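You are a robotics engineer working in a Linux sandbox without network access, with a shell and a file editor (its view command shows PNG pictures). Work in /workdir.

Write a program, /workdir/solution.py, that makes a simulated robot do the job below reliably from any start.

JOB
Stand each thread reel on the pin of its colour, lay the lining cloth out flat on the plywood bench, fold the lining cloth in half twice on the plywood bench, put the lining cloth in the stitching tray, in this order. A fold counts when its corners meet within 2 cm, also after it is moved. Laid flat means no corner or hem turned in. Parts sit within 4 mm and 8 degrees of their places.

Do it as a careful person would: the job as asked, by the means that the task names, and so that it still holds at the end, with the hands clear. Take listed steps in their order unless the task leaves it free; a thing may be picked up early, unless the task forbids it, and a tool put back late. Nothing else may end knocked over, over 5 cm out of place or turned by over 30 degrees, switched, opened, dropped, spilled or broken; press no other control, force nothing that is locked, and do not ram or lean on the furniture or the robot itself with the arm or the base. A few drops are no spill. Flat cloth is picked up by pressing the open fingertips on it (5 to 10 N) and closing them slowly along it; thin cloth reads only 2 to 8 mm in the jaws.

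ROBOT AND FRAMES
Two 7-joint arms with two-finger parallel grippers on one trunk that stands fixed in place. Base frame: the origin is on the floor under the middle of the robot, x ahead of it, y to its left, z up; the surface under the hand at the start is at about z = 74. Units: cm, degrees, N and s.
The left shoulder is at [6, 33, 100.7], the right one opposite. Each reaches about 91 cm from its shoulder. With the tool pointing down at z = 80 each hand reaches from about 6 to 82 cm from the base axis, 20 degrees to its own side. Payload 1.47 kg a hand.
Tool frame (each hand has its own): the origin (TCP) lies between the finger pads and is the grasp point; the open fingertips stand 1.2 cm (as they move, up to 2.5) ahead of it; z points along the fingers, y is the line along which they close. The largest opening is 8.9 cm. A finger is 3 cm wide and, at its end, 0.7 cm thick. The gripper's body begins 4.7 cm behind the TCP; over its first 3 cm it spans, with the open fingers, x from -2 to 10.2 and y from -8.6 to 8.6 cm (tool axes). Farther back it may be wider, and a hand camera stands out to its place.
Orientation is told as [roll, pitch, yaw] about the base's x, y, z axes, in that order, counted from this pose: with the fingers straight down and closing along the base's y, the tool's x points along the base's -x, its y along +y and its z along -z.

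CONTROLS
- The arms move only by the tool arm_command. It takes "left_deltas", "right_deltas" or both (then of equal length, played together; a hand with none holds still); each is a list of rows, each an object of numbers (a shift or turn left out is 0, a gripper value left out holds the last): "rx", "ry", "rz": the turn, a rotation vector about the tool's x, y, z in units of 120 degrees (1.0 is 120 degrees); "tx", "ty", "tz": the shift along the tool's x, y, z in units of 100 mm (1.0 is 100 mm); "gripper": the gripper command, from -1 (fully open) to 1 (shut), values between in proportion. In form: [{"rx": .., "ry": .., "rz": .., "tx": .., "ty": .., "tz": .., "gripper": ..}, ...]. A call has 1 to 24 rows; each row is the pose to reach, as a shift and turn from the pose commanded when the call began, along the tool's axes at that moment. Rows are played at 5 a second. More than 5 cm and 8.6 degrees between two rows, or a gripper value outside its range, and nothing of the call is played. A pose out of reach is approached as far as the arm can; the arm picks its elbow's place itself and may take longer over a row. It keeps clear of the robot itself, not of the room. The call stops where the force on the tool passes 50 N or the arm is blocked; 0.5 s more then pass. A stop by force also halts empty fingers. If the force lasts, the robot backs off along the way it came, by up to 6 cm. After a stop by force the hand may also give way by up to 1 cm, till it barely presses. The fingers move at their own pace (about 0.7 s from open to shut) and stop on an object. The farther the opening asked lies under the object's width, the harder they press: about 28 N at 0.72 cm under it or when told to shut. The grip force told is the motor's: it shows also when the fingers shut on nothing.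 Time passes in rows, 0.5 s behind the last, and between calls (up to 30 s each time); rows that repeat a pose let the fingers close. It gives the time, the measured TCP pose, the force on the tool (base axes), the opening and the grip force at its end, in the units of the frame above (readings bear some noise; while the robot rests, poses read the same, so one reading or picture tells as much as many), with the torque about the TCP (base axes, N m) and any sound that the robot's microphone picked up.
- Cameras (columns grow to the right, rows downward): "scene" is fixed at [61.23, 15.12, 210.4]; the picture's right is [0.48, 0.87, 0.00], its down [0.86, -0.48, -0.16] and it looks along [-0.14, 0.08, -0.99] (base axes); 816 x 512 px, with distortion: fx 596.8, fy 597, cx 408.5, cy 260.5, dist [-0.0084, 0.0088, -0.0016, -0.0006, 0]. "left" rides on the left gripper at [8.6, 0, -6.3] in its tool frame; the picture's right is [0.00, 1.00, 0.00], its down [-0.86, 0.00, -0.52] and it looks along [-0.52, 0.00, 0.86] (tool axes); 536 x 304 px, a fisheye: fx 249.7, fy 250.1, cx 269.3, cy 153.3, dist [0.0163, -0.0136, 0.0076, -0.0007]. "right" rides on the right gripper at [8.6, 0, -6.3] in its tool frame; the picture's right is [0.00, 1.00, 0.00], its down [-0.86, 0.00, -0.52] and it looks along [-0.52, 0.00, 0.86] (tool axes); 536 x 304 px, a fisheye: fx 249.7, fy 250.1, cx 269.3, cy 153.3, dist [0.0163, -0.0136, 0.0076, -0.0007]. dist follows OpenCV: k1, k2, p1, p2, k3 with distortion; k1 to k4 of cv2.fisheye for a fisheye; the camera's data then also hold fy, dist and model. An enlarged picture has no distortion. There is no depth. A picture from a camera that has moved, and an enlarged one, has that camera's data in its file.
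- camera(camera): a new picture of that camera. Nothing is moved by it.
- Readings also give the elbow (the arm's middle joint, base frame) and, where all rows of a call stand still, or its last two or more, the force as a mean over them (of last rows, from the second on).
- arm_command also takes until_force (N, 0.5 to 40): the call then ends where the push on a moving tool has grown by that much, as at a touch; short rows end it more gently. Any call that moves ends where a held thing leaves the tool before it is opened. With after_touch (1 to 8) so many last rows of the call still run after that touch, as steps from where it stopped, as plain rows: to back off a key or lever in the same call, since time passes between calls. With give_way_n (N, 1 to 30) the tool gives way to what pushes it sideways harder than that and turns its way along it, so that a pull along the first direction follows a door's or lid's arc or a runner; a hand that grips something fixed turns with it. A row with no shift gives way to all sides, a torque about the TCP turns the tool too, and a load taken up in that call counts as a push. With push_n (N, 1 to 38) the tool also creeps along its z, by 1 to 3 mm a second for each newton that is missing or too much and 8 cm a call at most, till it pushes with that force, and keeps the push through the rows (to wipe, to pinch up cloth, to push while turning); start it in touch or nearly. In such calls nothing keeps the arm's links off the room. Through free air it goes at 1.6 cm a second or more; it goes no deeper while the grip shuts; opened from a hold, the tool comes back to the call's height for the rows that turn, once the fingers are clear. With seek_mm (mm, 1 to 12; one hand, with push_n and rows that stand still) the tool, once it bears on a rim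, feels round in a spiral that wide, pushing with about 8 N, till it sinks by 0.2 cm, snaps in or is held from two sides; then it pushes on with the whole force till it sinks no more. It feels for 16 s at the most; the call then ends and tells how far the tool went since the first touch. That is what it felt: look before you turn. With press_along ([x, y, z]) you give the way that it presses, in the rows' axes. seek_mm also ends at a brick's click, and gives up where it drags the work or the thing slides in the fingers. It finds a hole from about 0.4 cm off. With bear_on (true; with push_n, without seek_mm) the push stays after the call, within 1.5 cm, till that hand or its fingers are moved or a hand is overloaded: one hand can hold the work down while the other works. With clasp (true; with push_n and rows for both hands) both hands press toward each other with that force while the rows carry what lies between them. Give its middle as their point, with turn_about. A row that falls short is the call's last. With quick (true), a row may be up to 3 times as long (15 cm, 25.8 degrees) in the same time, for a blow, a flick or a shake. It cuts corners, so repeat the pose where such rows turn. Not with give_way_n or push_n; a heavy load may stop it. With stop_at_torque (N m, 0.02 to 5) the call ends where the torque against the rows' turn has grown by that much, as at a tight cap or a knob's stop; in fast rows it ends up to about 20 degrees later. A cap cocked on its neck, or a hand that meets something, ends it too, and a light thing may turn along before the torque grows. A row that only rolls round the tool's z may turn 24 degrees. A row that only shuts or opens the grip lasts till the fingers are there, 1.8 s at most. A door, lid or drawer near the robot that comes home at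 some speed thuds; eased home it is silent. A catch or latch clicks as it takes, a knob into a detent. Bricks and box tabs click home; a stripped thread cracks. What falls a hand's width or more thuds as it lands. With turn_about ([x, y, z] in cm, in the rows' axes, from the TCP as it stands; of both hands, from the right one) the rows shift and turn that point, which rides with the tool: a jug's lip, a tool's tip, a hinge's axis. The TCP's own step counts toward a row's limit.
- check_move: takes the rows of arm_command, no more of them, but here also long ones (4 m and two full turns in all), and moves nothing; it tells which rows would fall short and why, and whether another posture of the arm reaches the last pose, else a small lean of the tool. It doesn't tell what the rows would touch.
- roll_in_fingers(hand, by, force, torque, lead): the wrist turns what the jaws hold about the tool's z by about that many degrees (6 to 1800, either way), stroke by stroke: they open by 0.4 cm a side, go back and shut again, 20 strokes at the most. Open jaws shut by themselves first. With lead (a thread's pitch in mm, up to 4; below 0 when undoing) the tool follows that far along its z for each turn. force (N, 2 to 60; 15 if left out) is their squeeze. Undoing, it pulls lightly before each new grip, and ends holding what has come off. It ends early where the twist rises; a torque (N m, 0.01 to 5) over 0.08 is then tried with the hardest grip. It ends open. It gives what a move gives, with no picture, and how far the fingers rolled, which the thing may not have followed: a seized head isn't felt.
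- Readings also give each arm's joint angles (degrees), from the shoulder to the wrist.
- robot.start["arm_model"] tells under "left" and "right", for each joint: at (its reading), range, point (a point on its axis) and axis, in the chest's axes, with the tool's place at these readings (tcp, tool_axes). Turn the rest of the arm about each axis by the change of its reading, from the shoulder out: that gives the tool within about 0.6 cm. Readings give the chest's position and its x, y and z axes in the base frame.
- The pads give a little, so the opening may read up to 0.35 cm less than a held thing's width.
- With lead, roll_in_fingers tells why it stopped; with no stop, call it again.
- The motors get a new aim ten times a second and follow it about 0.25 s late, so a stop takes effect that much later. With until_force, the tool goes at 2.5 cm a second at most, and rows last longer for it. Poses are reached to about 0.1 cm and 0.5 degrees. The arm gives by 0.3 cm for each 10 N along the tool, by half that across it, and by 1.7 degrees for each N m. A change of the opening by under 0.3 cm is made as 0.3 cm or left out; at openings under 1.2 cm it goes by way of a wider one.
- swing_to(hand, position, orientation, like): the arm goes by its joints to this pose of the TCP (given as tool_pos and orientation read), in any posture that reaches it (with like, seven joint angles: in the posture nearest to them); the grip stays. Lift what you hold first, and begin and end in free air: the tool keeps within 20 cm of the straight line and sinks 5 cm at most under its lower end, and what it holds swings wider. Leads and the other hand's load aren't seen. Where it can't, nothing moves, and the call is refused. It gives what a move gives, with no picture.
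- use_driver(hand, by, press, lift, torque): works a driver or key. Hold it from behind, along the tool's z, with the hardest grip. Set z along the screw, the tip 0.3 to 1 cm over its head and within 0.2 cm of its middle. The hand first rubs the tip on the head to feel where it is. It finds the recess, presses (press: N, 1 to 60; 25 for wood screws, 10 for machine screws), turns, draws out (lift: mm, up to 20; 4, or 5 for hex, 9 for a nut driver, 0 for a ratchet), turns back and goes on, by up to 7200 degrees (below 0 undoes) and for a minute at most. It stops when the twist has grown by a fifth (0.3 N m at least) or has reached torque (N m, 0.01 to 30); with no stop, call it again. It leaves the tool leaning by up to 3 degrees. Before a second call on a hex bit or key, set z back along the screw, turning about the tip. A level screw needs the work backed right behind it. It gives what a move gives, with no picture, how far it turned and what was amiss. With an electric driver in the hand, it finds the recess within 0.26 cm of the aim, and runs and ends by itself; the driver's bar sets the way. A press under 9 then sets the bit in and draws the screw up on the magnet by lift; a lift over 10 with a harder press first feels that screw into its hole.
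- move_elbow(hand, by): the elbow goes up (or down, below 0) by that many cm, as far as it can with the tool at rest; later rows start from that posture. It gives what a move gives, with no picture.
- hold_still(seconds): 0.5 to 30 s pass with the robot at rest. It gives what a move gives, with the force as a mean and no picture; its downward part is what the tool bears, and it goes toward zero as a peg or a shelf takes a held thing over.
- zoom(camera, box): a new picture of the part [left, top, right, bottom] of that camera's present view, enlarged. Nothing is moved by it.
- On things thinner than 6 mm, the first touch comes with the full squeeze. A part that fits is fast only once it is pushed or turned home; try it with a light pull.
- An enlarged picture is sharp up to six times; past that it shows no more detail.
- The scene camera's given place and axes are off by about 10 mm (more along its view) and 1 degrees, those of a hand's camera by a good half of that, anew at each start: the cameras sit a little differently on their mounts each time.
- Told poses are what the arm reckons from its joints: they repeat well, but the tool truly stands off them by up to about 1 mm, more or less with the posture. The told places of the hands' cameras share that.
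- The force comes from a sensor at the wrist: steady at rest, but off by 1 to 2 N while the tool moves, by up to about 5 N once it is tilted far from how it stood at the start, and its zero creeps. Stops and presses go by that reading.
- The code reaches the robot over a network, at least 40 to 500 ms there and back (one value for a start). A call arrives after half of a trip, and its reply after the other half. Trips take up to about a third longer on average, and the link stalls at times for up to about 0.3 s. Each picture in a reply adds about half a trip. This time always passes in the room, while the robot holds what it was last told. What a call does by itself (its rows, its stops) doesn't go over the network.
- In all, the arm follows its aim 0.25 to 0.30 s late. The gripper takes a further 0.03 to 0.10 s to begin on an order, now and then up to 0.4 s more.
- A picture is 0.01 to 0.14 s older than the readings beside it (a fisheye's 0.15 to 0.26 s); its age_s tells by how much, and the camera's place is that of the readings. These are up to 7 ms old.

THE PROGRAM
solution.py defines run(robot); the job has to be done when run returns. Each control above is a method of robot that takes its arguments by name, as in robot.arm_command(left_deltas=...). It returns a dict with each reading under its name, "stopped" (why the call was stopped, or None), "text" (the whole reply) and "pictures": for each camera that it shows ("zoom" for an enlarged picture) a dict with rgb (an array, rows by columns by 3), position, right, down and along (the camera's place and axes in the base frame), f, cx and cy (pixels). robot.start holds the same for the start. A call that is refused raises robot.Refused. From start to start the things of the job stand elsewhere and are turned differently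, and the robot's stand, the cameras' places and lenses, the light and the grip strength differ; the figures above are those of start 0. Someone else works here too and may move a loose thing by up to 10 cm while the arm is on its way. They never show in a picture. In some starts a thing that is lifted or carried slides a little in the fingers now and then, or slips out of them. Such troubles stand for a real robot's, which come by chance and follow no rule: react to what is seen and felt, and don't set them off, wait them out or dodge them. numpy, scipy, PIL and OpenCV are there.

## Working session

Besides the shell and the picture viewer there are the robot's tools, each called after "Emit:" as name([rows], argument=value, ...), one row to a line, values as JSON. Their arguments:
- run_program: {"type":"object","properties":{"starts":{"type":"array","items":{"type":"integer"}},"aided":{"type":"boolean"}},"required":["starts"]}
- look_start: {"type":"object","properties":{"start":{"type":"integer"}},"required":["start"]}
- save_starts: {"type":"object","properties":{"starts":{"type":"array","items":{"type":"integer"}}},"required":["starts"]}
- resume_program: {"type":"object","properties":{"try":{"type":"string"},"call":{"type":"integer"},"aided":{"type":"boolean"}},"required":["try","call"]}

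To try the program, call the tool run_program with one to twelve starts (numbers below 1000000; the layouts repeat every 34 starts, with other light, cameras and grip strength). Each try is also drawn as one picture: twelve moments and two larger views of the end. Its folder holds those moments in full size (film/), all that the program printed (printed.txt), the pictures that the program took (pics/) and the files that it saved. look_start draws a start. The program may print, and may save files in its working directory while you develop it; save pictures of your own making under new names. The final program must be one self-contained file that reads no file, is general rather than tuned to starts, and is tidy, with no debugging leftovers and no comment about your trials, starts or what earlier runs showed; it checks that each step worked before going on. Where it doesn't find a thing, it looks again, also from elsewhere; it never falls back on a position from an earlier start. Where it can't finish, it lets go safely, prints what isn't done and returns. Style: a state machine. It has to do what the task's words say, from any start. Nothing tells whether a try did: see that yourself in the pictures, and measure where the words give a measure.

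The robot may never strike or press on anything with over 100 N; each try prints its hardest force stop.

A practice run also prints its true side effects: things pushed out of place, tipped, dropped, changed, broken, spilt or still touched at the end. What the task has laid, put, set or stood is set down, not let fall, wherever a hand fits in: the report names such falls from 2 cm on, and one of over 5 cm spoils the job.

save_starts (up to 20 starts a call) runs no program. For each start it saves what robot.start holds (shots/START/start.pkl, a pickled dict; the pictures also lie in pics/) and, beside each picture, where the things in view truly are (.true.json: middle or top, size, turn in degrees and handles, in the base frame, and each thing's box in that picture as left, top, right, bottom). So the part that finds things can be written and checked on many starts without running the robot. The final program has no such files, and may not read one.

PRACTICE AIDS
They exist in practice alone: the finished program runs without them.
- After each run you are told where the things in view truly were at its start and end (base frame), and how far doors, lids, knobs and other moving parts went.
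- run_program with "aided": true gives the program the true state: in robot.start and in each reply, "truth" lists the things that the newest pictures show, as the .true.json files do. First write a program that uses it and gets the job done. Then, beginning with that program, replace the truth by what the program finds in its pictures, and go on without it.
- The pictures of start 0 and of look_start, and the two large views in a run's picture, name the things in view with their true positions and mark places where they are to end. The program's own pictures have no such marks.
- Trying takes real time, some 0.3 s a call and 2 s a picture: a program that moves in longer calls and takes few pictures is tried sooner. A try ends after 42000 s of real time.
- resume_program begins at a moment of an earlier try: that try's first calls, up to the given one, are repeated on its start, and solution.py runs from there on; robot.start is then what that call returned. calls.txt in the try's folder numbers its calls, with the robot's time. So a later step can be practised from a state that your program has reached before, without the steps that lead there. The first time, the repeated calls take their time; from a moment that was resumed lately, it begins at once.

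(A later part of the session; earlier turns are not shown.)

```bash
cd /workdir; sed -n 420,835p src/h_cloth.py
```

```text
        may lie double, every other try takes only the top layer; a spoilt fold is opened from its hems."""
        body, area = self.body, self.cloth.area
        self.tries["stuck"] = 1 if self.folds else 0 if area > 1.04 * self.lifted_area else self.tries["stuck"] + 1
        if self.folds and not self.place.in_tray(self.cloth.rim.mean(0)):
            self.trailed = -self.trailed
        self.folds, self.cloth_steps, self.lifted_area, self.packet = 0, 0, area, None
        self.tries["pinches"] = self.tries["strokes"] = self.tries["pushes"] = self.tries["scoops"] = 0
        spread, stuck = area > 0.8 * CLOTH_AREA, self.tries["stuck"] % 5
        top_layer = stuck % 2 and not spread
        hang = self.places_to_lay(CLOTH_SIDES[0])[0].place([24.0, 0.0])
        routes = first_of(cheapest(self.lift_routes(tips, top_layer, hang, backward) for tips in ways)
                          for ways in self.lift_choices(spread, stuck, top_layer) for backward in (False, True))
        if not routes:
            raise Setback("no hand can take the lining cloth")
        if not self.take(routes):
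            missed = {route.hand: route.note for route in routes if route.hand not in self.holding}
            body.move({hand: body.pose(hand).raised(4.0) for hand in missed})
            self.pinch({hand: (replace(pinch, spot=pinch.spot + 2.0 * unit(self.cloth.rim.mean(0) - pinch.spot)), turn)
                        for hand, (pinch, turn) in missed.items()})
        if len(self.holding) < (len(routes) if area > 0.33 * CLOTH_AREA else 1):
            raise Setback("the lining cloth is not in the fingers")
        body.move(*legs(routes, 2))
        for route in routes:
            body.raise_elbow(route.hand)
        if len(self.holding) == 2:
            spare = (np.hypot(*CLOTH_SIDES) - 6.0 - length(routes[0].keys[-1].tips - routes[1].keys[-1].tips)) / 2
            body.attempt({route.hand: route.keys[-1].shifted([0.0, SIDE[route.hand] * spare]) for route in routes}, until_force=2.5)
        return self.lay_cloth

    def lay_options(self, frame, width, away, drags):
        """For each holding hand, the ways to trail the cloth out in a frame, away from the robot or
        toward it. Without drags it is draped over the bench's edge."""
        hem = width + 2 * CORNER_INSET
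        span = CLOTH_SIDES[int(hem < np.mean(CLOTH_SIDES))]
        back, hang = frame.axes[0] * (-1 if away else 1), span - 2.3 + 4.0 * (hem < 32.0)
        options = {}
        for hand in self.holding:
            arm, here = self.body.arm[hand], self.body.pose(hand)
            goal = frame.place([span - 3.0 if away else 3.0, SIDE[hand] * width / 2])
            options[hand] = []
            runs = trail(hang, *drags) if drags else drape(hang, (self.place.corner[0] - goal[0]) / back[0])
            runs += [(4.0, 4.0), (0.0, 2.5)]
            for lean, aside in itertools.product((0, 14, -14, 28, -28, 42, -42, 56), (0, 20, -20)):
                turn = Pose(here.pos, here.heading + frame.yaw, tuple(lean * way(arm.outward(goal)) + aside * frame.axes[1]))
                options[hand].append((abs(lean) + abs(aside), [here, here, *self.trailing(hand, goal, back, turn, runs, 0.0, 6.0)]))
        return options

    def lay_cloth(self):
        """Lowers the hanging cloth while drawing it along, so that the side that was up stays up. One
        of two hems hangs free over the bench's front edge, where it falls open. If no way is known,
        the arms follow the plainest as well as they can."""
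        body = self.body
        self.note_holds()
        if not self.holding:
            return self.recover_cloth
        for hand in set(HANDS) - set(self.holding):
            self.place.park(hand)
        held = length(body.pose("left").tips - body.pose("right").tips) - 0.8 if len(self.holding) == 2 else 0.0
        hem = np.clip(held + 2 * CORNER_INSET, *CLOTH_SIDES)
        backward = sum(way(bearing(pinch.sweep) + body.pose(hand).heading - turn.heading)[0] for hand, (pinch, turn) in self.holding.items()) < 0
        frames = self.places_to_lay(hem)
        widths = sorted({min(held, side + 1.0 - 2 * CORNER_INSET) for side in CLOTH_SIDES}, reverse=True)
        ways = [(frame, widths[0], backward, None if backward else (6.0, 3.0)) for ahead in ((4.0, 6.0) if backward else (-2.0, -1.0, 0.0))
                if held > 29.0 and (backward or self.lifted_area > 0.6 * CLOTH_AREA) for frame in self.places_to_lay(hem, [ahead], (-4, 0, 4))[:2]]
        ways += [(frame, width, away, drags) for width in widths for away in (backward, not backward) for frame in frames[:6]
                 for drags in ((6.0, 3.0), (4.0, 0.0))]
        routes = first_of(self.cloth_routes(self.lay_options(*how), onward=True) for how in ways)
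        if not routes:
            plainest = self.lay_options(frames[0], widths[-1], False, (4.0, 0.0))
            routes = [Route(hand, options[0][1], None, 0.0, 0.0) for hand, options in plainest.items()]
        self.trailed = self.trail_down(legs(routes, 2, -3), 16.0)
        self.holding, self.touch_up = {}, self.pat_corners
        body.move({"open": {route.hand: 6.0 for route in routes}, "wait": 0.6})
        body.move(*legs(routes, -3))
        return self.look_at_cloth

    def draw_back(self):
        """Presses on the far corners and slides the cloth back onto the bench: a hem that has hung free trails out flat."""
        corners, sides = self.cloth.corners, self.cloth.sides
        k = int(np.argmax(side_middles(corners)[:, 0]))
        along = unit(corners[k - 3] - corners[k])
        outward = -across(along)
        span = CLOTH_SIDES[int(sides[k] < np.mean(CLOTH_SIDES))]
        slide = (self.place.corner[0] + 4.0 - (corners[[k, k - 3]] - span * outward)[:, 0].min()) * unit(outward + way(0.0))

        spots = [corner + 4.5 * inward - 3.0 * outward for corner, inward in zip(corners[[k - 3, k]], (-along, along))]
        options = {hand: self.pinch_options(hand, [Pinch(spot, sweep, 0.0, 7.0) for sweep in (along, outward)], outward, sliding(slide))
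                   for hand, spot in zip(HANDS, spots)}
        routes = self.cloth_routes(options) or cheapest(
            self.either_hand(Pinch(np.mean(spots, 0) - inset * outward, along, 8.0), sliding(slide)) for inset in (0.0, 5.0))
        if not routes:
            return self.lift_cloth
        self.slide(routes)
        return self.look_at_cloth

    def pat(self, spots, sweep, ground=BENCH_Z):
        """A pinch leaves creases that make a hem stand up; light pats with shut fingers take them out."""
        pats = [Pinch(spot, sweep, 0.0, 7.0, most_tilt=28.0) for spot in spots]
        for route in self.either_hand(pats[0], patting(pats)):
            hand, turn = route.hand, route.note[1]
            self.approach([route])
            aims, heights = self.press({hand: route.note}, {hand: 0.0}, ground)
            high, low, near = ground + 0.1 * 2 ** self.folds + np.array([1.9, 0.5, 0.0])
            track = [(pat.pose(turn, 0.0, z), None) for pat in pats for z in (high, low, near, heights[hand], heights[hand], low, high)]
            self.body.check(self.body.play({hand: track[4:]}, aims))
            self.body.move(*legs([route], -1))

    def pat_corners(self):
        corners = self.cloth.corners
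        for k in np.argsort(corners[:, 1]):
            ways = unit(corners[[k - 1, k - 3]] - corners[k])
            self.pat(corners[k] + np.dot(CORNER_PATS, ways), unit(ways.sum(0)))
        return self.look_at_cloth

    def pat_ends(self):
        """The same for the loose ends of the folded cloth, from their middle to the corners."""
        corners = self.cloth.corners
        k = int(np.argmin(side_middles(corners) @ self.toward_fold))
        end, inward = side_of(corners, k)
        half = max(corners[[k, k - 3]] - end, key=lambda half: half @ self.trailed)
        self.pat(end + np.dot(END_PATS, [half, inward]), inward)
        return self.look_at_cloth

    def pat_in_tray(self):
        """The same for the corners by which it was carried."""
        corners = self.cloth.corners
        k = int(np.argmin(length(corners - self.routes[1].keys[-5].tips[:2])))
        ways = sorted(unit(corners[[k - 1, k - 3]] - corners[k]), key=lambda along: along @ self.trailed)
        self.pat(corners[k] + np.dot(GRIP_PATS, ways), ways[1], TRAY_FLOOR_Z)
        return self.look_at_cloth

    def stroke_corner(self):
        """Shut fingers skim over a corner that has fallen back, square to its fold, and roll it out."""
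        self.tries["strokes"] += 1
        edges = self.cloth.inner_edges()
        corner = max(self.cloth.corners, key=lambda corner: np.maximum(12.0 - length(edges - corner), 0.0).sum())
        fold = edges[np.argsort(length(edges - corner))[:200]].mean(0)
        outward, ground = unit(corner - fold), self.place.ground(fold)
        run = min(2 * length(corner - fold) + 2.0, 14.0)
        fingers = [Pinch(corner - run * outward, way(bearing(outward) + skew), 0.0, most_tilt=28.0) for skew in (0, 40, -40, 90)]
        for route in first_of(self.either_hand(pinch, sliding((run + 1.0) * outward)) for pinch in fingers):
            self.approach([route])
            self.body.move(*({route.hand: key.raised(ground - BENCH_Z + SKIM)} for key in route.keys[1:3]), speed=6.0)
            self.body.move(*legs([route], -1))
        return self.look_at_cloth

    # Folding it.

    def middle_line(self, heading):
        """The ends of the cloth's middle line that runs some way, and half the size that it has when folded there."""
        middles, sides = side_middles(self.cloth.corners), self.cloth.sides
        k = int(np.argmin(middles @ heading))
        return middles[[k, k - 2]], np.array([length(middles[k] - middles[k - 2]) / 2, (sides[k] + sides[k - 2]) / 8])

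    def places_for_fold(self, half, landing, yaws, cost):
        """The best frames for the folded cloth. A frame's x runs along the fold and its y toward the
        hems, behind which there has to be room for their landing. The way to the front edge has to be
        free, and there has to be room for fingers at the ends."""
        place = self.place
        frames = [Frame(place.corner + [ahead, aside], yaw) for ahead in np.arange(11.3, 36.0, 1.0)
                  for aside in np.arange(45.0, 100.0) for yaw in yaws]
        shape = filling(-half - [0.0, 3.0], half + [0.0, landing])
        points = np.array([frame.place(shape) for frame in frames])
        lane = [np.minimum(points[:, ::4], place.corner + [ahead, BENCH_WIDTH]) for ahead in (4.0, 10.0, 16.0)]
        free = place.bare(np.hstack([points, *lane])).min(1)
        frames = list(itertools.compress(frames, free > -2.0))
        ends = [place.bare(frame.place(rectangle((-half[0], -3.5), (half[0], 1.5))), 1.2).min() for frame in frames]
        costs = 8 * np.maximum(2.2 - free[free > -2.0], 0) + 8 * np.maximum(np.subtract(3.2, ends), 0) + [cost(frame) for frame in frames]
        return [frames[k] for k in distinct(frames, costs, 12)]

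    def hang_routes(self, pinches, frame, half, draped):
        """Routes for both hands to take two pinches, hang the cloth up by them and lay it down in a frame."""
        middle, back, plans = np.mean([pinch.spot for pinch in pinches], 0), frame.axes[1], []
        bite = pinches[0].opening / 2
        hang, goal = 2 * half[1] - bite + 0.5, frame.centre - (half[1] - bite) * back
        for pair in (pinches, pinches[::-1]):
            lie = bearing(pair[0].spot - pair[1].spot)
            swing = wrap(frame.yaw % 180 - lie) if draped else wrap(2 * (frame.yaw - lie)) / 2
            if abs(swing) > 130.0:
                continue
            options = {}
            for hand, pinch in zip(HANDS, pair):
                end = Frame(goal, swing).place(pinch.spot - middle)
                runs = drape(hang, (self.place.corner[0] - end[0]) / back[0]) if draped else trail(hang, 4.0, 5.0)
                runs += [(8.0, 3.4), (0.0, 0.5)]
                midway = Frame((middle + goal + 12.0 * back) / 2, swing / 2).place(pinch.spot - middle)

                def onward(hand, pinch, turn, end=end, runs=runs, midway=midway, swing=swing):
                    up = [self.body.arm[hand].reaching(at(point, BENCH_Z + hang + 2.0), tool.heading, tool.lean)
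                          for point, tool in ((pinch.spot, turn), (midway, turn.turned(swing / 2, turn.pos)))[:1 + (abs(swing) > 45.0)]]
                    for lean in (20.0, 10.0):
                        yield 20.0 - lean, up + self.trailing(hand, end, back, turn.turned(swing, turn.pos), runs, lean, 3.5)

                options[hand] = self.pinch_options(hand, [pinch], pinch.spot - middle, onward)
            plans.append(self.cloth_routes(options))
        return cheapest(plans)

    def fold_once(self):
        """Hung up by the ends of its middle line, the cloth falls into halves. This fold runs across
        the bench; if possible the hems are drawn up over its front edge."""
        ends, half = self.middle_line(way(90.0))
        line = unit(ends[1] - ends[0])
        pinches = [Pinch(end + side * CORNER_INSET * line + 0.25 * across(line), across(line), 5.0) for end, side in zip(ends, (1, -1))]

        def cost(frame):
            return 2 * frame.centre[0] + abs(frame.centre[1]) / 2 + abs(wrap(2 * frame.yaw - 180.0)) / 4

        routes = first_of(self.hang_routes(pinches, frame, half, draped)
                          for draped, landing, yaws in ((True, -0.5, range(74, 107, 8)), (False, 9.0, (-90, 90)))
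                          for frame in self.places_for_fold(half, landing, yaws, cost))
        self.tries["pinches"] += 1
        if not routes or self.tries["pinches"] > 3:
            return self.lift_cloth
        if not self.take(routes) or max(map(self.body.opening, HANDS)) > 0.8:
            self.spread({route.hand: route.note for route in routes})
            return self.look_at_cloth
        self.folds, self.tries["pinches"], self.ridge = 1, 0, min(map(self.body.opening, HANDS))
        self.trailed = self.trail_down(legs(routes, 2, -3), 10.0)
        self.release(3.5, *legs(routes, -4))
        return self.look_at_cloth

    def over_routes(self, corners, k):
        """Routes for a hand to sweep up both layers at the middle of a strip's end and lay them on its other end,
        hem on hem, and rather a little too far: the push to the edge evens that out."""
        (end, inward), (other_end, back) = side_of(corners, k), side_of(corners, k - 2)
        surplus = length(other_end - corners[k - 2]) - length(end - corners[k])
        spot, goal = end + END_SWEEP * inward, other_end + (END_SWEEP - 0.5) * back - surplus * self.trailed
        ahead = unit(goal - spot)

        def onward(hand, pinch, turn):
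            up = [turn.touching(at(pinch.spot + run * ahead, BENCH_Z + z)) for run, z in ((0.5, 2.5), (8.0, 10.0))]
            turn = turn.turned(wrap(bearing(-back) - bearing(inward)), turn.pos)
            for cost, last in endings(turn, at(goal, BENCH_Z + 0.7), ahead, ((30, 6), (15, 6), (30, 3), (15, 3), (0, 3), (0, 0))):
                yield cost, [*up, turn.touching(at(goal - 12.0 * ahead, BENCH_Z + 10.0)), *last, last[-1].at_height(TRAVEL_Z)]

        return first_of(self.either_hand(Pinch(spot, inward, END_SWEEP + gap, 20.0, True, 0.17, 16.0), onward, 3.0) for gap in (1.5, 0.7))

    def outlook(self, routes):
        """The price of routes for the second fold, together with that of the way on to the tray."""
        corners, sweep = self.cloth.corners, routes[0].note[0].sweep
        behind = np.maximum((corners.mean(0) - corners) @ sweep, 0.0)
        way_on = self.way_to_tray(Packet(corners + behind[:, None] * sweep, -sweep), CARRIES[:3])
        return total_price(routes) + (3 * way_on[0] if way_on else 400.0)

    def fold_again(self):
        """One end of the strip is laid on the other. If only the top layer comes up, the other end is
        tried. A thin ridge lies nearer to the hems, and has to go farther."""
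        corners, sides = self.cloth.corners, self.cloth.sides
        short = int(np.argmin(sides[:2] + sides[2:]))
        plans = sorted(filter(None, (self.over_routes(corners, k) for k in (short, short + 2))), key=self.outlook)
        if not plans or self.tries["pinches"] > 3:
            return self.lift_cloth
        route, = routes = plans[self.tries["pinches"] % len(plans)]
        pinch, turn = route.note
        self.tries["pinches"] += 1
        self.touch_up, self.toward_fold = self.pat_ends, pinch.sweep
        if not self.take(routes) or self.body.opening(route.hand) < min(self.ridge + 0.06, 0.33):
            self.spread({route.hand: (replace(pinch, spot=pinch.spot - 1.2 * pinch.sweep), turn)})
            return self.look_at_cloth
        self.folds, self.tries["pinches"], self.toward_fold = 2, 0, -pinch.sweep
        farther = np.interp(self.body.opening(route.hand), (0.3, 0.39), (1.2, 0.0)) * pinch.sweep
        routes = [replace(route, keys=[key.shifted(farther) for key in route.keys])]
        up, *over, down = legs(routes, 2, -4)
        self.body.move({**up, "speed": 6.0}, *over, speed=12.0)
        self.body.move(down, until_force=TOUCH)
        self.release(3.0, *legs(routes, -5))
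        return self.look_at_cloth

    # Putting it away.

    def push_routes(self, packet, shift):
        """Routes for a hand to push the folded cloth by one end of its first fold, about in line with
        its middle, with the fingers apart if there is room."""
        corners, toward_fold = packet.corners, packet.toward_fold
        k = int(np.argmin(side_middles(corners) @ toward_fold * np.sign(shift @ toward_fold)))
        side, inward = side_of(corners, k)
        slant, half, wide = shift / (shift @ inward), length(side - corners[k]), 0.5 + min(self.cloth.unevenness, 1.2)
        in_line = (side - corners.mean(0)) @ inward * slant @ across(inward)

        def routes(opening, sweep, front, gap, aside):
            room = half - 2.0 - 0.4 * opening
            spot = side + np.clip(aside, -room, room) * across(inward) - gap * slant - front * inward
            return self.either_hand(Pinch(spot, sweep, opening, 4.0, most_tilt=16.0), sliding(shift + gap * slant))

        return routes(8.0, across(inward), 1.5, wide, in_line) or first_of(
            routes(0.0, inward, FINGER_THICKNESS, gap, aside) for aside in (0.4 * in_line, 0.0, in_line) for gap in (wide, 0.1))

    def scoop_for(self, packet, cant=0.0):
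        """The scoop for the folded cloth's near side, at the loose corners, which it keeps together."""
        middle, inward, width, span = packet.near_side
        edge, aside = self.place.corner[0], -(width / 2 - SCOOP_INSET) * np.sign(across(inward) @ packet.toward_fold) * across(inward)
        overhang = (edge - (middle + aside)[0] - 1.5 * abs(inward[1])) / inward[0]
        opening = (min(overhang + 0.7, edge - STAND_FRONT - 1.9) + SCOOP_BRINK) * way(cant)[0]
        return Scoop(middle + aside + (overhang + SCOOP_BRINK) * inward, inward, opening, 5.0, most_tilt=28.0,
                     cant=cant, overhang=overhang, aside=aside, span=span)

    def push_plans(self, packet):
        """The cost, the first and the whole shift of ways to push the folded cloth till a little of it
        overhangs the bench's front edge, the easiest first. It arches up unless it is pushed nearly
        along its first fold, so it goes aslant, best by its loose ends, or zigzag."""
        place, scoop = self.place, self.scoop_for(packet)
        inward, aside, short = scoop.sweep, -unit(scoop.aside), OVERHANG[1] - scoop.overhang
        rim = np.linspace(packet.corners, np.roll(packet.corners, 1, 0), 10).reshape(-1, 2)
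        plans = {0: (0.0, np.zeros(2), np.zeros(2))} if OVERHANG[0] < scoop.overhang < OVERHANG[2] else {}
        for there, back in list(itertools.product(range(0, 33, 2), range(0, 29, 2)))[1:]:
            ahead = short + (there - back) * aside[0] / inward[0]
            slant = ahead / (there + back)
            first, whole = (there or -back) * aside - (there or back) * slant * inward, (there - back) * aside - ahead * inward
            cost = 150 * max(abs(slant) - 0.25, 0.0) + 0.2 * (there + back) + 30 * (back > 0)
            if abs(slant) < 0.6 and cost < plans.get(there - back, [np.inf])[0]:
                lane = rim[:, None] + [first / 2, first, (first + whole) / 2, whole]
                if place.bare(np.maximum(lane, place.corner + [1.0, 0.0])).min() > min(place.bare(rim).min(), 0.0) - 0.5:
                    plans[there - back] = cost, first, whole
        return sorted(plans.values(), key=lambda plan: plan[0])

    def way_to_tray(self, packet, carries):
        """The cost of the easiest way, the routes for its first push, if any, and those from the edge to the tray."""
        known, plans = {}, self.push_plans(packet)
        ways = sorted(((12.0 * rank + plan[0], *plan[1:], *carry) for rank, carry in enumerate(carries) for plan in plans), key=lambda way: way[0])
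        for cost, first, whole, cant, carry in ways:
            key = tuple(first)
            if first.any() and key not in known:
                known[key] = self.push_routes(packet, first + (0.3 if first @ packet.toward_fold > 0 else 1.0) * unit(first))
            if known.get(key, True):
                routes = self.routes_to_tray(self.scoop_for(replace(packet, corners=packet.corners + whole), cant), carry, known)
                if routes:
                    return cost, known.get(key), routes
        return None

    def push_to_edge(self):
        """Pushes the folded cloth toward a place at the edge from which a hand can take it to the tray."""
        self.tries["pushes"] += 1
        self.packet = self.packet or Packet(self.cloth.corners, self.toward_fold)
        way_on = self.tries["pushes"] < 12 and self.way_to_tray(self.packet.moved_to(self.cloth.corners), CARRIES)
        if not way_on:
            return self.lift_cloth
        _, pushes, self.routes = way_on
        if not pushes:
            return self.put_in_tray
        self.slide(pushes)
        return self.look_at_cloth

    def tray_route(self, lift, flip, tilt, lean):
        """The route on which a hand that has lifted the folded cloth draws it in over the tray's rim."""
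        tray, arm, (scoop, turn), options = self.place.tray, self.body.arm[lift.hand], lift.note, []
        hang = scoop.hang
        stops = (hang + 7.0, hang + 7.0, 1.0), (hang + 7.0, hang + 2.0, 1.0), (hang - 1.0, hang - 2.0, 1.0), (hang / 2 - 1.0, hang / 2 + 0.5, 0.8)
        for quarter, shift in itertools.product(range(4), (0.0, 1.0, -1.0)):
            back = way(tray.yaw + 90 * quarter)
            room = TRAY_BAY_HALF[1 - quarter % 2] - length(scoop.aside) - SCOOP_INSET - 1.5
            side = tray.place(TRAY_BAY) + (TRAY_BAY_HALF[quarter % 2] - 2.2 - scoop.span + SCOOP_DEPTH) * back + shift * room * across(back)
            swing = bearing(back) - bearing(scoop.sweep) + flip
            end, outward = Frame(side, swing).place(scoop.aside), way(arm.outward(side))
            last = turn.turned(swing, turn.pos).leaning(lean * outward)
            down = scoop.hanging(arm, last, end, swing, flip, tilt, stops)
            winding = arm.unwound(down[0]).heading - down[0].heading
            for cost, poses in endings(last, at(end, TRAY_FLOOR_Z + 1.0), -back, ((15, 3), (0, 3), (0, 0))):
                keys = [*down, *poses, poses[-1].shifted(-16.0 * outward).at_height(TRAVEL_Z)]
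                options.append((cost / 2 + 10 * abs(shift), [key.turned(winding, key.pos) for key in keys]))
        return next(iter(self.cloth_routes({lift.hand: options}, 3.0)), None)

    def routes_to_tray(self, scoop, carries, known):
        """Routes for a hand to scoop the folded cloth up and to lay it in the tray; known keeps the latter."""
        def onward(hand, _, turn):
            shut = scoop.risen(turn, 0.0)
            for tilt in (30.0, 0.0):
                stops = (0.0, 3.0, 0.0), (1.0, 5.0, 0.3), (9.0, scoop.hang - 7.0, 1.0), (12.0, scoop.hang + 7.0, 1.0)
                yield 15.0 - tilt / 2, [shut, *scoop.hanging(self.body.arm[hand], turn, shut.tips[:2], 0.0, 0.0, tilt, stops)]

        lifts = [route for hand in HANDS for route in self.body.routes(hand, self.pinch_options(hand, [scoop], way(0.0), onward), scoop.opening,
                                                                       self.place.blocks(), self.place.parking(OTHER[hand]).postures)]
        for carry, lift in itertools.product(carries, sorted((lift for lift in lifts if lift.room > 0), key=lambda lift: lift.price)):
            turn = lift.note[1]
            key = carry, lift.hand, round(wrap(turn.heading - bearing(scoop.sweep))), round(way(turn.heading) @ turn.lean)
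            if key not in known:
                known[key] = self.tray_route(lift, *carry)
            if known[key]:
                return lift, known[key]
        return None

    def put_in_tray(self):
        """The opening tells whether the fingers have all four layers; if not, they leave them where they were."""
        body, (lift, lay) = self.body, self.routes
        hand, (scoop, turn) = lift.hand, lift.note
        least, most = FOUR_LAYERS[0] - 0.02 * self.tries["scoops"], FOUR_LAYERS[1]
        self.tries["scoops"] += 1
        if self.take([lift]):
            for leg in legs([lift], 3, 5):
                if least < body.opening(hand) < most:
                    body.move(leg, speed=8.0)
            if least < body.opening(hand) < most:
                body.move(*legs([lift], 5), speed=12.0)
                body.travel(lay, self.place.overall(BENCH_Z + scoop.hang))
                self.trail_down(legs([lay], 1, -4), 9.0)
                self.trailed, self.touch_up = unit((lay.keys[-6].tips - lay.keys[-5].tips)[:2]), self.pat_in_tray
                self.release(3.0, *legs([lay], -5))
                return self.look_at_cloth
            body.move(*legs([lift], 2, 3), speed=6.0)
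        opened = scoop.risen(turn, 5.0)
        self.release(5.0, {hand: body.pose(hand)}, {hand: opened}, {hand: opened.at_height(TRAVEL_Z)})
        return self.look_at_cloth

    def recover_cloth(self):
        """After a setback: a hanging cloth is laid down, a low one let go; then hands up and another look."""
        body = self.body
        self.note_holds()
        self.tries["hanging"] += 1
        if any(body.pose(hand).pos[2] > TRAVEL_Z for hand in self.holding) and self.tries["hanging"] % 3:
            return self.lay_cloth
        if self.holding:
            body.attempt({hand: body.pose(hand).at_height(BENCH_Z + 4.0) for hand in self.holding}, until_force=8)
        body.move({"open": dict.fromkeys(HANDS, PINCH_OPENING), "wait": 0.6})
        self.holding = {}
        for hand in HANDS:
            body.withdraw(hand, TRAVEL_Z, self.place.blocks())
        return self.look_at_cloth
```

```bash
cd /workdir; cat src/z_main.py src/e_outline.py; cat exp/dbg.py exp/quick.py exp/x12.py
```

```text
# ---------------------------------------------------------------- the state machine

MOST_STATES, MOST_SETBACKS, MOST_SECONDS = 400, 40, 3000.0
CLOTH_STEPS = ("laid out flat", "folded once", "folded twice", "in the stitching tray")


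class Job(ReelStates, ClothStates):
    """Each state does one step, checks it and returns the next state. A setback leads to the
    fallback state of the present part of the job."""

    def __init__(self, robot):
        self.body = Body(robot)
        self.place = Workplace(self.body)
        self.fallback = self.survey
        self.tries = Counter()
        self.colour = self.hand = self.tilt = self.spot = self.lying = None
        self.last_seen = at(self.place.corner + [25.0, 95.0], BENCH_Z)
        self.gripping, self.barred = False, []
        self.cloth = self.touch_up = self.toward_fold = self.ridge = self.packet = self.routes = None
        self.holding = {}
        self.folds = self.cloth_steps = self.lifted_area = 0
        self.trailed = way(0.0)

    def run(self):
        state = self.survey
        for _ in range(MOST_STATES):
            if not state or self.tries["setbacks"] > MOST_SETBACKS or self.body.readings["time_s"] > MOST_SECONDS:
                break
            try:
                state = self.enter(state)
            except (Setback, self.body.robot.Refused):
                self.tries["setbacks"] += 1
                state = self.fallback
        if state:
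            self.give_up()
        for colour in set(COLOURS) - self.place.seated:
            print(f"Not done: the {colour} reel is not on its pin.")
        for step in CLOTH_STEPS[self.cloth_steps:]:
            print(f"Not done: the lining cloth is not {step}.")

    def enter(self, state):
        return state()

    def give_up(self):
        """Sets down what a hand holds and takes both hands up."""
        body = self.body
        holders = [self.hand] if self.gripping else list(self.holding)
        with suppress(Setback, body.robot.Refused):
            if holders:
                body.attempt({hand: body.pose(hand).at_height(BENCH_Z + 3.5) for hand in holders}, until_force=3)
            body.attempt({"open": dict.fromkeys(HANDS, PINCH_OPENING), "wait": 0.8})
            for hand in HANDS:
                body.withdraw(hand, TRAVEL_Z, self.place.furniture())


def run(robot):
    Job(robot).run()


# ---------------------------------------------------------------- seeing the cloth

def cloth_share(seen):
    """From 0 beside the red cloth to 1 on it; a half on its edge."""
    return np.nan_to_num(np.clip(seen[..., 1] / 0.84, 0, 1) * (seen[..., 2] < 0.17 + 0.25 * seen[..., 1]))


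def largest_patch(mask):
    labels, count = ndimage.label(ndimage.binary_opening(mask, iterations=2))
    if not count:
        return labels > 0
    patch = labels == 1 + np.bincount(labels.ravel())[1:].argmax()
    return ndimage.binary_fill_holes(ndimage.binary_dilation(patch, iterations=3, mask=mask))


def fit_line(points):
    """A point of the line through points, its way from first to last, and how far they stray from it."""
    middle = points.mean(0)
    _, spread, axes = np.linalg.svd(points - middle, full_matrices=False)
    return middle, axes[0] * np.sign(axes[0] @ (points[-1] - points[0]) + 1e-9), spread[1] / math.sqrt(len(points))


def crossing(a, a_way, b, b_way):
    return a + a_way * ((b - a) @ across(b_way)) / (a_way @ across(b_way) + 1e-9)


@dataclass
class Tip:
    """A point of the cloth's outline that juts out. ways: along the outline, ahead and back.
    corner: where these would meet. quality: from 0 to 1, how much it looks like a free corner of the cloth."""
    index: int
    point: np.ndarray
    ways: tuple
    corner: np.ndarray
    quality: float


class Outline:
    """The cloth as a view shows it in the plan. rim: points around it, anticlockwise, STEP apart."""

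    STEP = 0.25

    def __init__(self, view, low, high, z=BENCH_Z + CLOTH_THICKNESS):
        self.grid = Grid(low, high, 0.125)
        seen = cv2.GaussianBlur(np.nan_to_num(view.tones_at(self.grid.points(z))), (0, 0), 0.8)
        self.mask = largest_patch(cloth_share(seen) > 0.5)
        self.area = self.mask.sum() * self.grid.cell ** 2
        if self.area < 60.0:
            raise Setback("the lining cloth is not to be seen")
        contours, _ = cv2.findContours(self.mask.astype(np.uint8), cv2.RETR_EXTERNAL, cv2.CHAIN_APPROX_NONE)
        rim = ndimage.gaussian_filter1d(self.grid.place(max(contours, key=len)[:, 0, ::-1]), 1.0, axis=0, mode="wrap")
        run = np.concatenate([[0.0], np.cumsum(length(np.diff(rim, axis=0)))])
        self.rim = np.column_stack([np.interp(np.arange(0.0, run[-1], self.STEP), run, line) for line in rim.T])
        self.depth = ndimage.distance_transform_edt(self.mask) * self.grid.cell
        lightness = seen[..., 0]
        self.creases = np.abs(cv2.GaussianBlur(lightness, (0, 0), 1.0) - cv2.GaussianBlur(lightness, (0, 0), 3.0))

    def inner_edges(self, inset=2.0):
        """The points inside the rim where a hem or a sharp fold shows."""
        return self.grid.place(np.argwhere((self.creases > 0.03) & (self.depth > inset)))

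    def turned_back(self, corners=()):
        """Whether long edges show inside the rim, or short ones near some corners."""
        near = [(length(self.inner_edges(1.35) - corner) < 7.0).sum() for corner in corners]
        return max([len(self.inner_edges()) / 15, *near]) * self.grid.cell ** 2 > 0.4

    def stretch(self, index, start, end):
        """The rim's points between two distances along it from a point."""
        steps = np.linspace(start, end, round(abs(end - start) / self.STEP) + 1) / self.STEP
        return self.rim[(index + np.round(steps).astype(int)) % len(self.rim)]

    @cached_property
    def tips(self):
        ahead, back = unit(np.roll(self.rim, -8, 0) - self.rim), unit(self.rim - np.roll(self.rim, 8, 0))
        turn = np.degrees(np.arctan2((across(back.T).T * ahead).sum(1), (back * ahead).sum(1)))
        return [self.tip(k) for k in np.flatnonzero((turn > 30) & (turn == ndimage.maximum_filter1d(turn, 21, mode="wrap")))]

    def tip(self, index):
        (a, ahead, a_stray), (b, back, b_stray) = (fit_line(self.stretch(index, 0.75 * s, 5.0 * s)) for s in (1, -1))
        point = self.rim[index]
        angle = (bearing(back) - bearing(ahead)) % 360
        corner = crossing(a, ahead, b, back)
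        blunt = length(corner - point)
        inside = point + Grid((0.0, 0.0), (6.0, 6.0), 0.25).points(0.0)[..., :2] @ np.array([ahead, back])
        inside = inside[self.grid.read(self.depth, inside) > 0.9]
        creased = np.mean(self.grid.read(self.creases, inside) > 0.02) if len(inside) else 1.0
        quality = (np.interp(angle, (15, 50, 78, 100, 125, 160), (0.5, 0.8, 1.0, 1.0, 0.3, 0.1))
                   * np.interp(blunt, (0.4, 1.2), (1.0, 0.5))
                   * np.interp(a_stray + b_stray, (0.08, 0.3), (1.0, 0.6))
                   * np.interp(creased, (0.02, 0.3), (1.0, 0.6)))
        return Tip(index, point, (ahead, back), corner if blunt < 1.5 else point, float(quality))

    def worth(self, a, b):
        """How likely it is that the cloth falls open when it hangs from two tips: most of all if
        a whole edge runs from the one to the other."""
        apart = length(a.point - b.point)
        run = self.STEP * min((a.index - b.index) % len(self.rim), (b.index - a.index) % len(self.rim))
        whole = max(np.interp(run - side, (-9.0, -1.0, 1.0, 5.0), (0.0, 1.0, 1.0, 0.0)) * weight
                    for side, weight in zip(CLOTH_SIDES, (1.0, 0.85)))
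        straight = np.interp(apart / run, (0.82, 0.95, 0.99), (0.0, 0.8, 1.0))
        return (a.quality + b.quality + min(a.quality, b.quality)) * (0.4 + whole * straight) * min(apart / 32.0, 1.0)

    @cached_property
    def corners(self):
        """Those of the four-sided figure that fits the rim, anticlockwise."""
        corners = cv2.boxPoints(cv2.minAreaRect(self.rim.astype(np.float32))).astype(float)
        for tolerance in (3.0, 1.0):
            sides = []
            for a, b in zip(corners, np.roll(corners, -1, 0)):
                along, off = Frame(a, bearing(b - a)).local(self.rim).T
                near = (np.abs(off) < tolerance) & (along > tolerance) & (along < length(b - a) - tolerance)
                sides.append(fit_line(self.rim[near])[:2] if near.sum() > 20 else (a, unit(b - a)))
            corners = np.array([crossing(*sides[k - 1], *sides[k]) for k in range(4)])
        return corners

    @property
    def sides(self):
        return length(np.roll(self.corners, -1, 0) - self.corners)

    @property
    def unevenness(self):
        """How far the rim and its four-sided figure are apart at the most."""
        figure = self.corners.astype(np.float32)
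        return max(max(abs(cv2.pointPolygonTest(figure, tuple(point), True)) for point in self.rim[::2]),
                   length(self.rim[:, None] - self.corners).min(0).max())


import time as _time, json as _json, traceback as _tb
np.set_printoptions(precision=2,suppress=True,linewidth=200)
_t0=_time.time()
_log=open('log.txt','w')
_n=[0]
LIMIT=[3300,900]
class _Watchdog(BaseException): pass
_states=[0]; _cloth=[0]
def log(*a,**k): print(*a,file=_log,flush=True,**k)
def truth(b,name): return [t for t in b.readings.get('truth',[]) if t['name']==name]
def cloth_truth(b):
    c=truth(b,'lining cloth')
    return c[0] if c else None
_jl=open('joints.jsonl','w')
_call=Body.call
def _logged(self,control,**a):
    if _time.time()-_t0>LIMIT[0] or _n[0]>LIMIT[1]:
        log('WATCHDOG'); raise _Watchdog()
    _n[0]+=1; before={h:self.joints(h) for h in HANDS}
    try: r=_call(self,control,**a)
    except self.robot.Refused as e:
        log(f'  #{_n[0]} REFUSED',e); raise
    _jl.write(_json.dumps({'n':_n[0],'control':control,'args':a,**{k:v for k,v in r.items() if k not in('pictures',)}})+'\n'); _jl.flush()
    if control in('camera','zoom'):
        log(f"  #{_n[0]} {control} {a['camera']}")
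        for p in r['pictures'].values(): p['n']=_n[0]
        return r
    s=f"  #{_n[0]} [{r.get('time_s',0):.1f}s real {_time.time()-_t0:.0f} cpu {_time.process_time():.0f}] {control[:5]} { {k:v for k,v in a.items() if isinstance(v,(int,float))} or ''}"
    for h in HANDS:
        if h+'_deltas' in a or a.get('hand')==h:
            p=self.pose(h); s+=f" {h[0].upper()} {p.pos} h{p.heading:.0f} l{np.round(p.lean)} w{self.opening(h)} F{self.force(h)} T{np.round(np.array(r[h+'_wrist_torque'])@p.axes,2)}"
            if 'like' in a: s+=f" dq {np.abs(self.joints(h)-before[h]).max():.0f} off {np.abs(self.joints(h)-a['like']).max():.1f}"
    log(s)
    ex=[l for l in r['text'].split('\n') if not l.startswith(('left_','right_','chest','time_s','left joints','right joints','taken','stops so far','hardest'))]
    if ex: log('       ',' '.join(ex)[:260])
    c=cloth_truth(self)
    if c and _cloth[0] and control=='arm_command': log('      C',' '.join(','.join(map(str,p)) for p in c['own_corners']),c['lies_open'],c['top_z'])
    return r
Body.call=_logged
_enter=Job.enter
def _entered(self,state):
    _states[0]+=1
    if _states[0]>600 or _time.time()-_t0>LIMIT[0]:
        log('WATCHDOG'); raise _Watchdog()
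    log('STATE',state.__name__,*([self.colour,self.hand,self.tilt,self.spot] if 'reel' in state.__name__ else []))
    try: nxt=_enter(self,state)
    except (Setback,self.body.robot.Refused) as e:
        log('SETBACK',e); raise
    except Exception:
        log('CRASH',_tb.format_exc()); raise
    if state.__name__=='begin_cloth': _cloth[0]=1
    if state.__name__=='look_at_cloth':
        o=self.cloth; c=cloth_truth(self.body)
        log(f'  LOOK #{_n[0]} area {o.area:.0f} sides {o.sides} uneven {o.unevenness:.1f} folds {self.cloth_steps-1 if self.cloth_steps else None} stuck {self.tries["stuck"]}',c and (c['lies_open'],c['own_corners']))
    if state.__name__ in('survey','begin_cloth'):
        p=self.place
        for c in p.cameras.values(): log('CAM',c.name,c.error)
        log('PLACE',p.corner,p.tray,p.board,p.standing)
        _json.dump({'cams':{c.name:[c.error.tolist(),c.wood.tolist()] for c in p.cameras.values()},'corner':p.corner.tolist(),'tray':[*p.tray.centre,p.tray.yaw],'board':p.board and [*p.board.centre,p.board.yaw]},open('calib.json','w'))
    if state.__name__=='find_reel': log('  LYING',self.lying,self.place.standing.get(self.colour))
    if self.body.readings.get('truth') and 'reel' in state.__name__ and state.__name__ not in('choose_reel','plan_reel'):
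        log('  TRUTH',[(*t['centre'],t['tilt']) for t in truth(self.body,'thread reel')])
    return nxt
Job.enter=_entered
_pinch=Job.pinch
def _pinched(self,grips):
    _pinch(self,grips)
    for h,(p,t) in grips.items(): log(f'  PINCH {h} spot {p.spot} in {bearing(p.sweep):.0f} ridge {not p.anchored} open {p.opening} F {p.force} h{t.heading:.0f} lean {np.round(t.lean)} -> w {self.body.opening(h)}')
    for h,(p,t) in grips.items():
        c=cloth_truth(self.body)
        if isinstance(p,Scoop) and c:
            q=self.body.pose(h); C=np.array(c['own_corners']); r=(C-q.tips)@q.axes
            log(f'  NOTE jaw over {p.overhang:.1f} S {length(C[:,None]-C).max():.1f} up',-r[:,2].round(1),'x',r[:,0].round(1),'y',r[:,1].round(1))
Job.pinch=_pinched
_trail=Job.trail_down
def _trailed(self,steps,*a):
    h=next(iter(steps[0])); d=steps[-1][h].tips-steps[-5][h].tips
    log(f'  TRAIL hands {len(steps[0])} dir {bearing(d):.0f} run {length(d[:2]):.0f}',*[f'{h} {p.tips} h{p.heading:.0f} l{np.round(p.lean)} hung h{steps[-5][h].heading:.0f} l{np.round(steps[-5][h].lean)}' for h,p in steps[-1].items()])
    return _trail(self,steps,*a)
Job.trail_down=_trailed
_run=run
def run(robot):
    try: _run(robot)
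    except _Watchdog: print('WATCHDOG')

# practice only: stand the loose reels aside instead of pinning them
def _choose(self):
    p=self.place
    for c in COLOURS:
        if self.tries[c]<8 and (c not in p.standing or p.standing[c][1]<p.board.centre[1]-5):
            self.colour=c; self.tries[c]+=1
            if c not in p.standing: return self.find_reel
            for tilt in GRIP_TILTS:
                if not self.reel_route('left',p.standing[c],tilt,REEL_OPENING): continue
                for x in (52,58,46,64,40):
                    s=at([x,p.board.centre[1]+10],79.6)
                    if min(length(s[:2]-t[:2]) for t in p.standing.values())>5 and self.reel_route('left',s,tilt,REEL_OPENING):
                        self.hand,self.tilt,self.spot='left',tilt,s; return self.take_reel
            return self.choose_reel
    return self.begin_cloth
_choose.__name__='choose_reel'
Job.choose_reel=_choose

LIMIT[:]=[2400,3000]
_look=Job.look_at_cloth
def _look2(self):
    n=_look(self); log('  MISFIT',*[f'{self.misfit(k):.2f}' for k in range(3)],f'bare {self.place.bare(self.cloth.rim).min():.1f}')
    if n is None: log('DONE'); raise _Watchdog()
    return n
_look2.__name__='look_at_cloth'
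Job.look_at_cloth=_look2
MOST_SECONDS=9000
```

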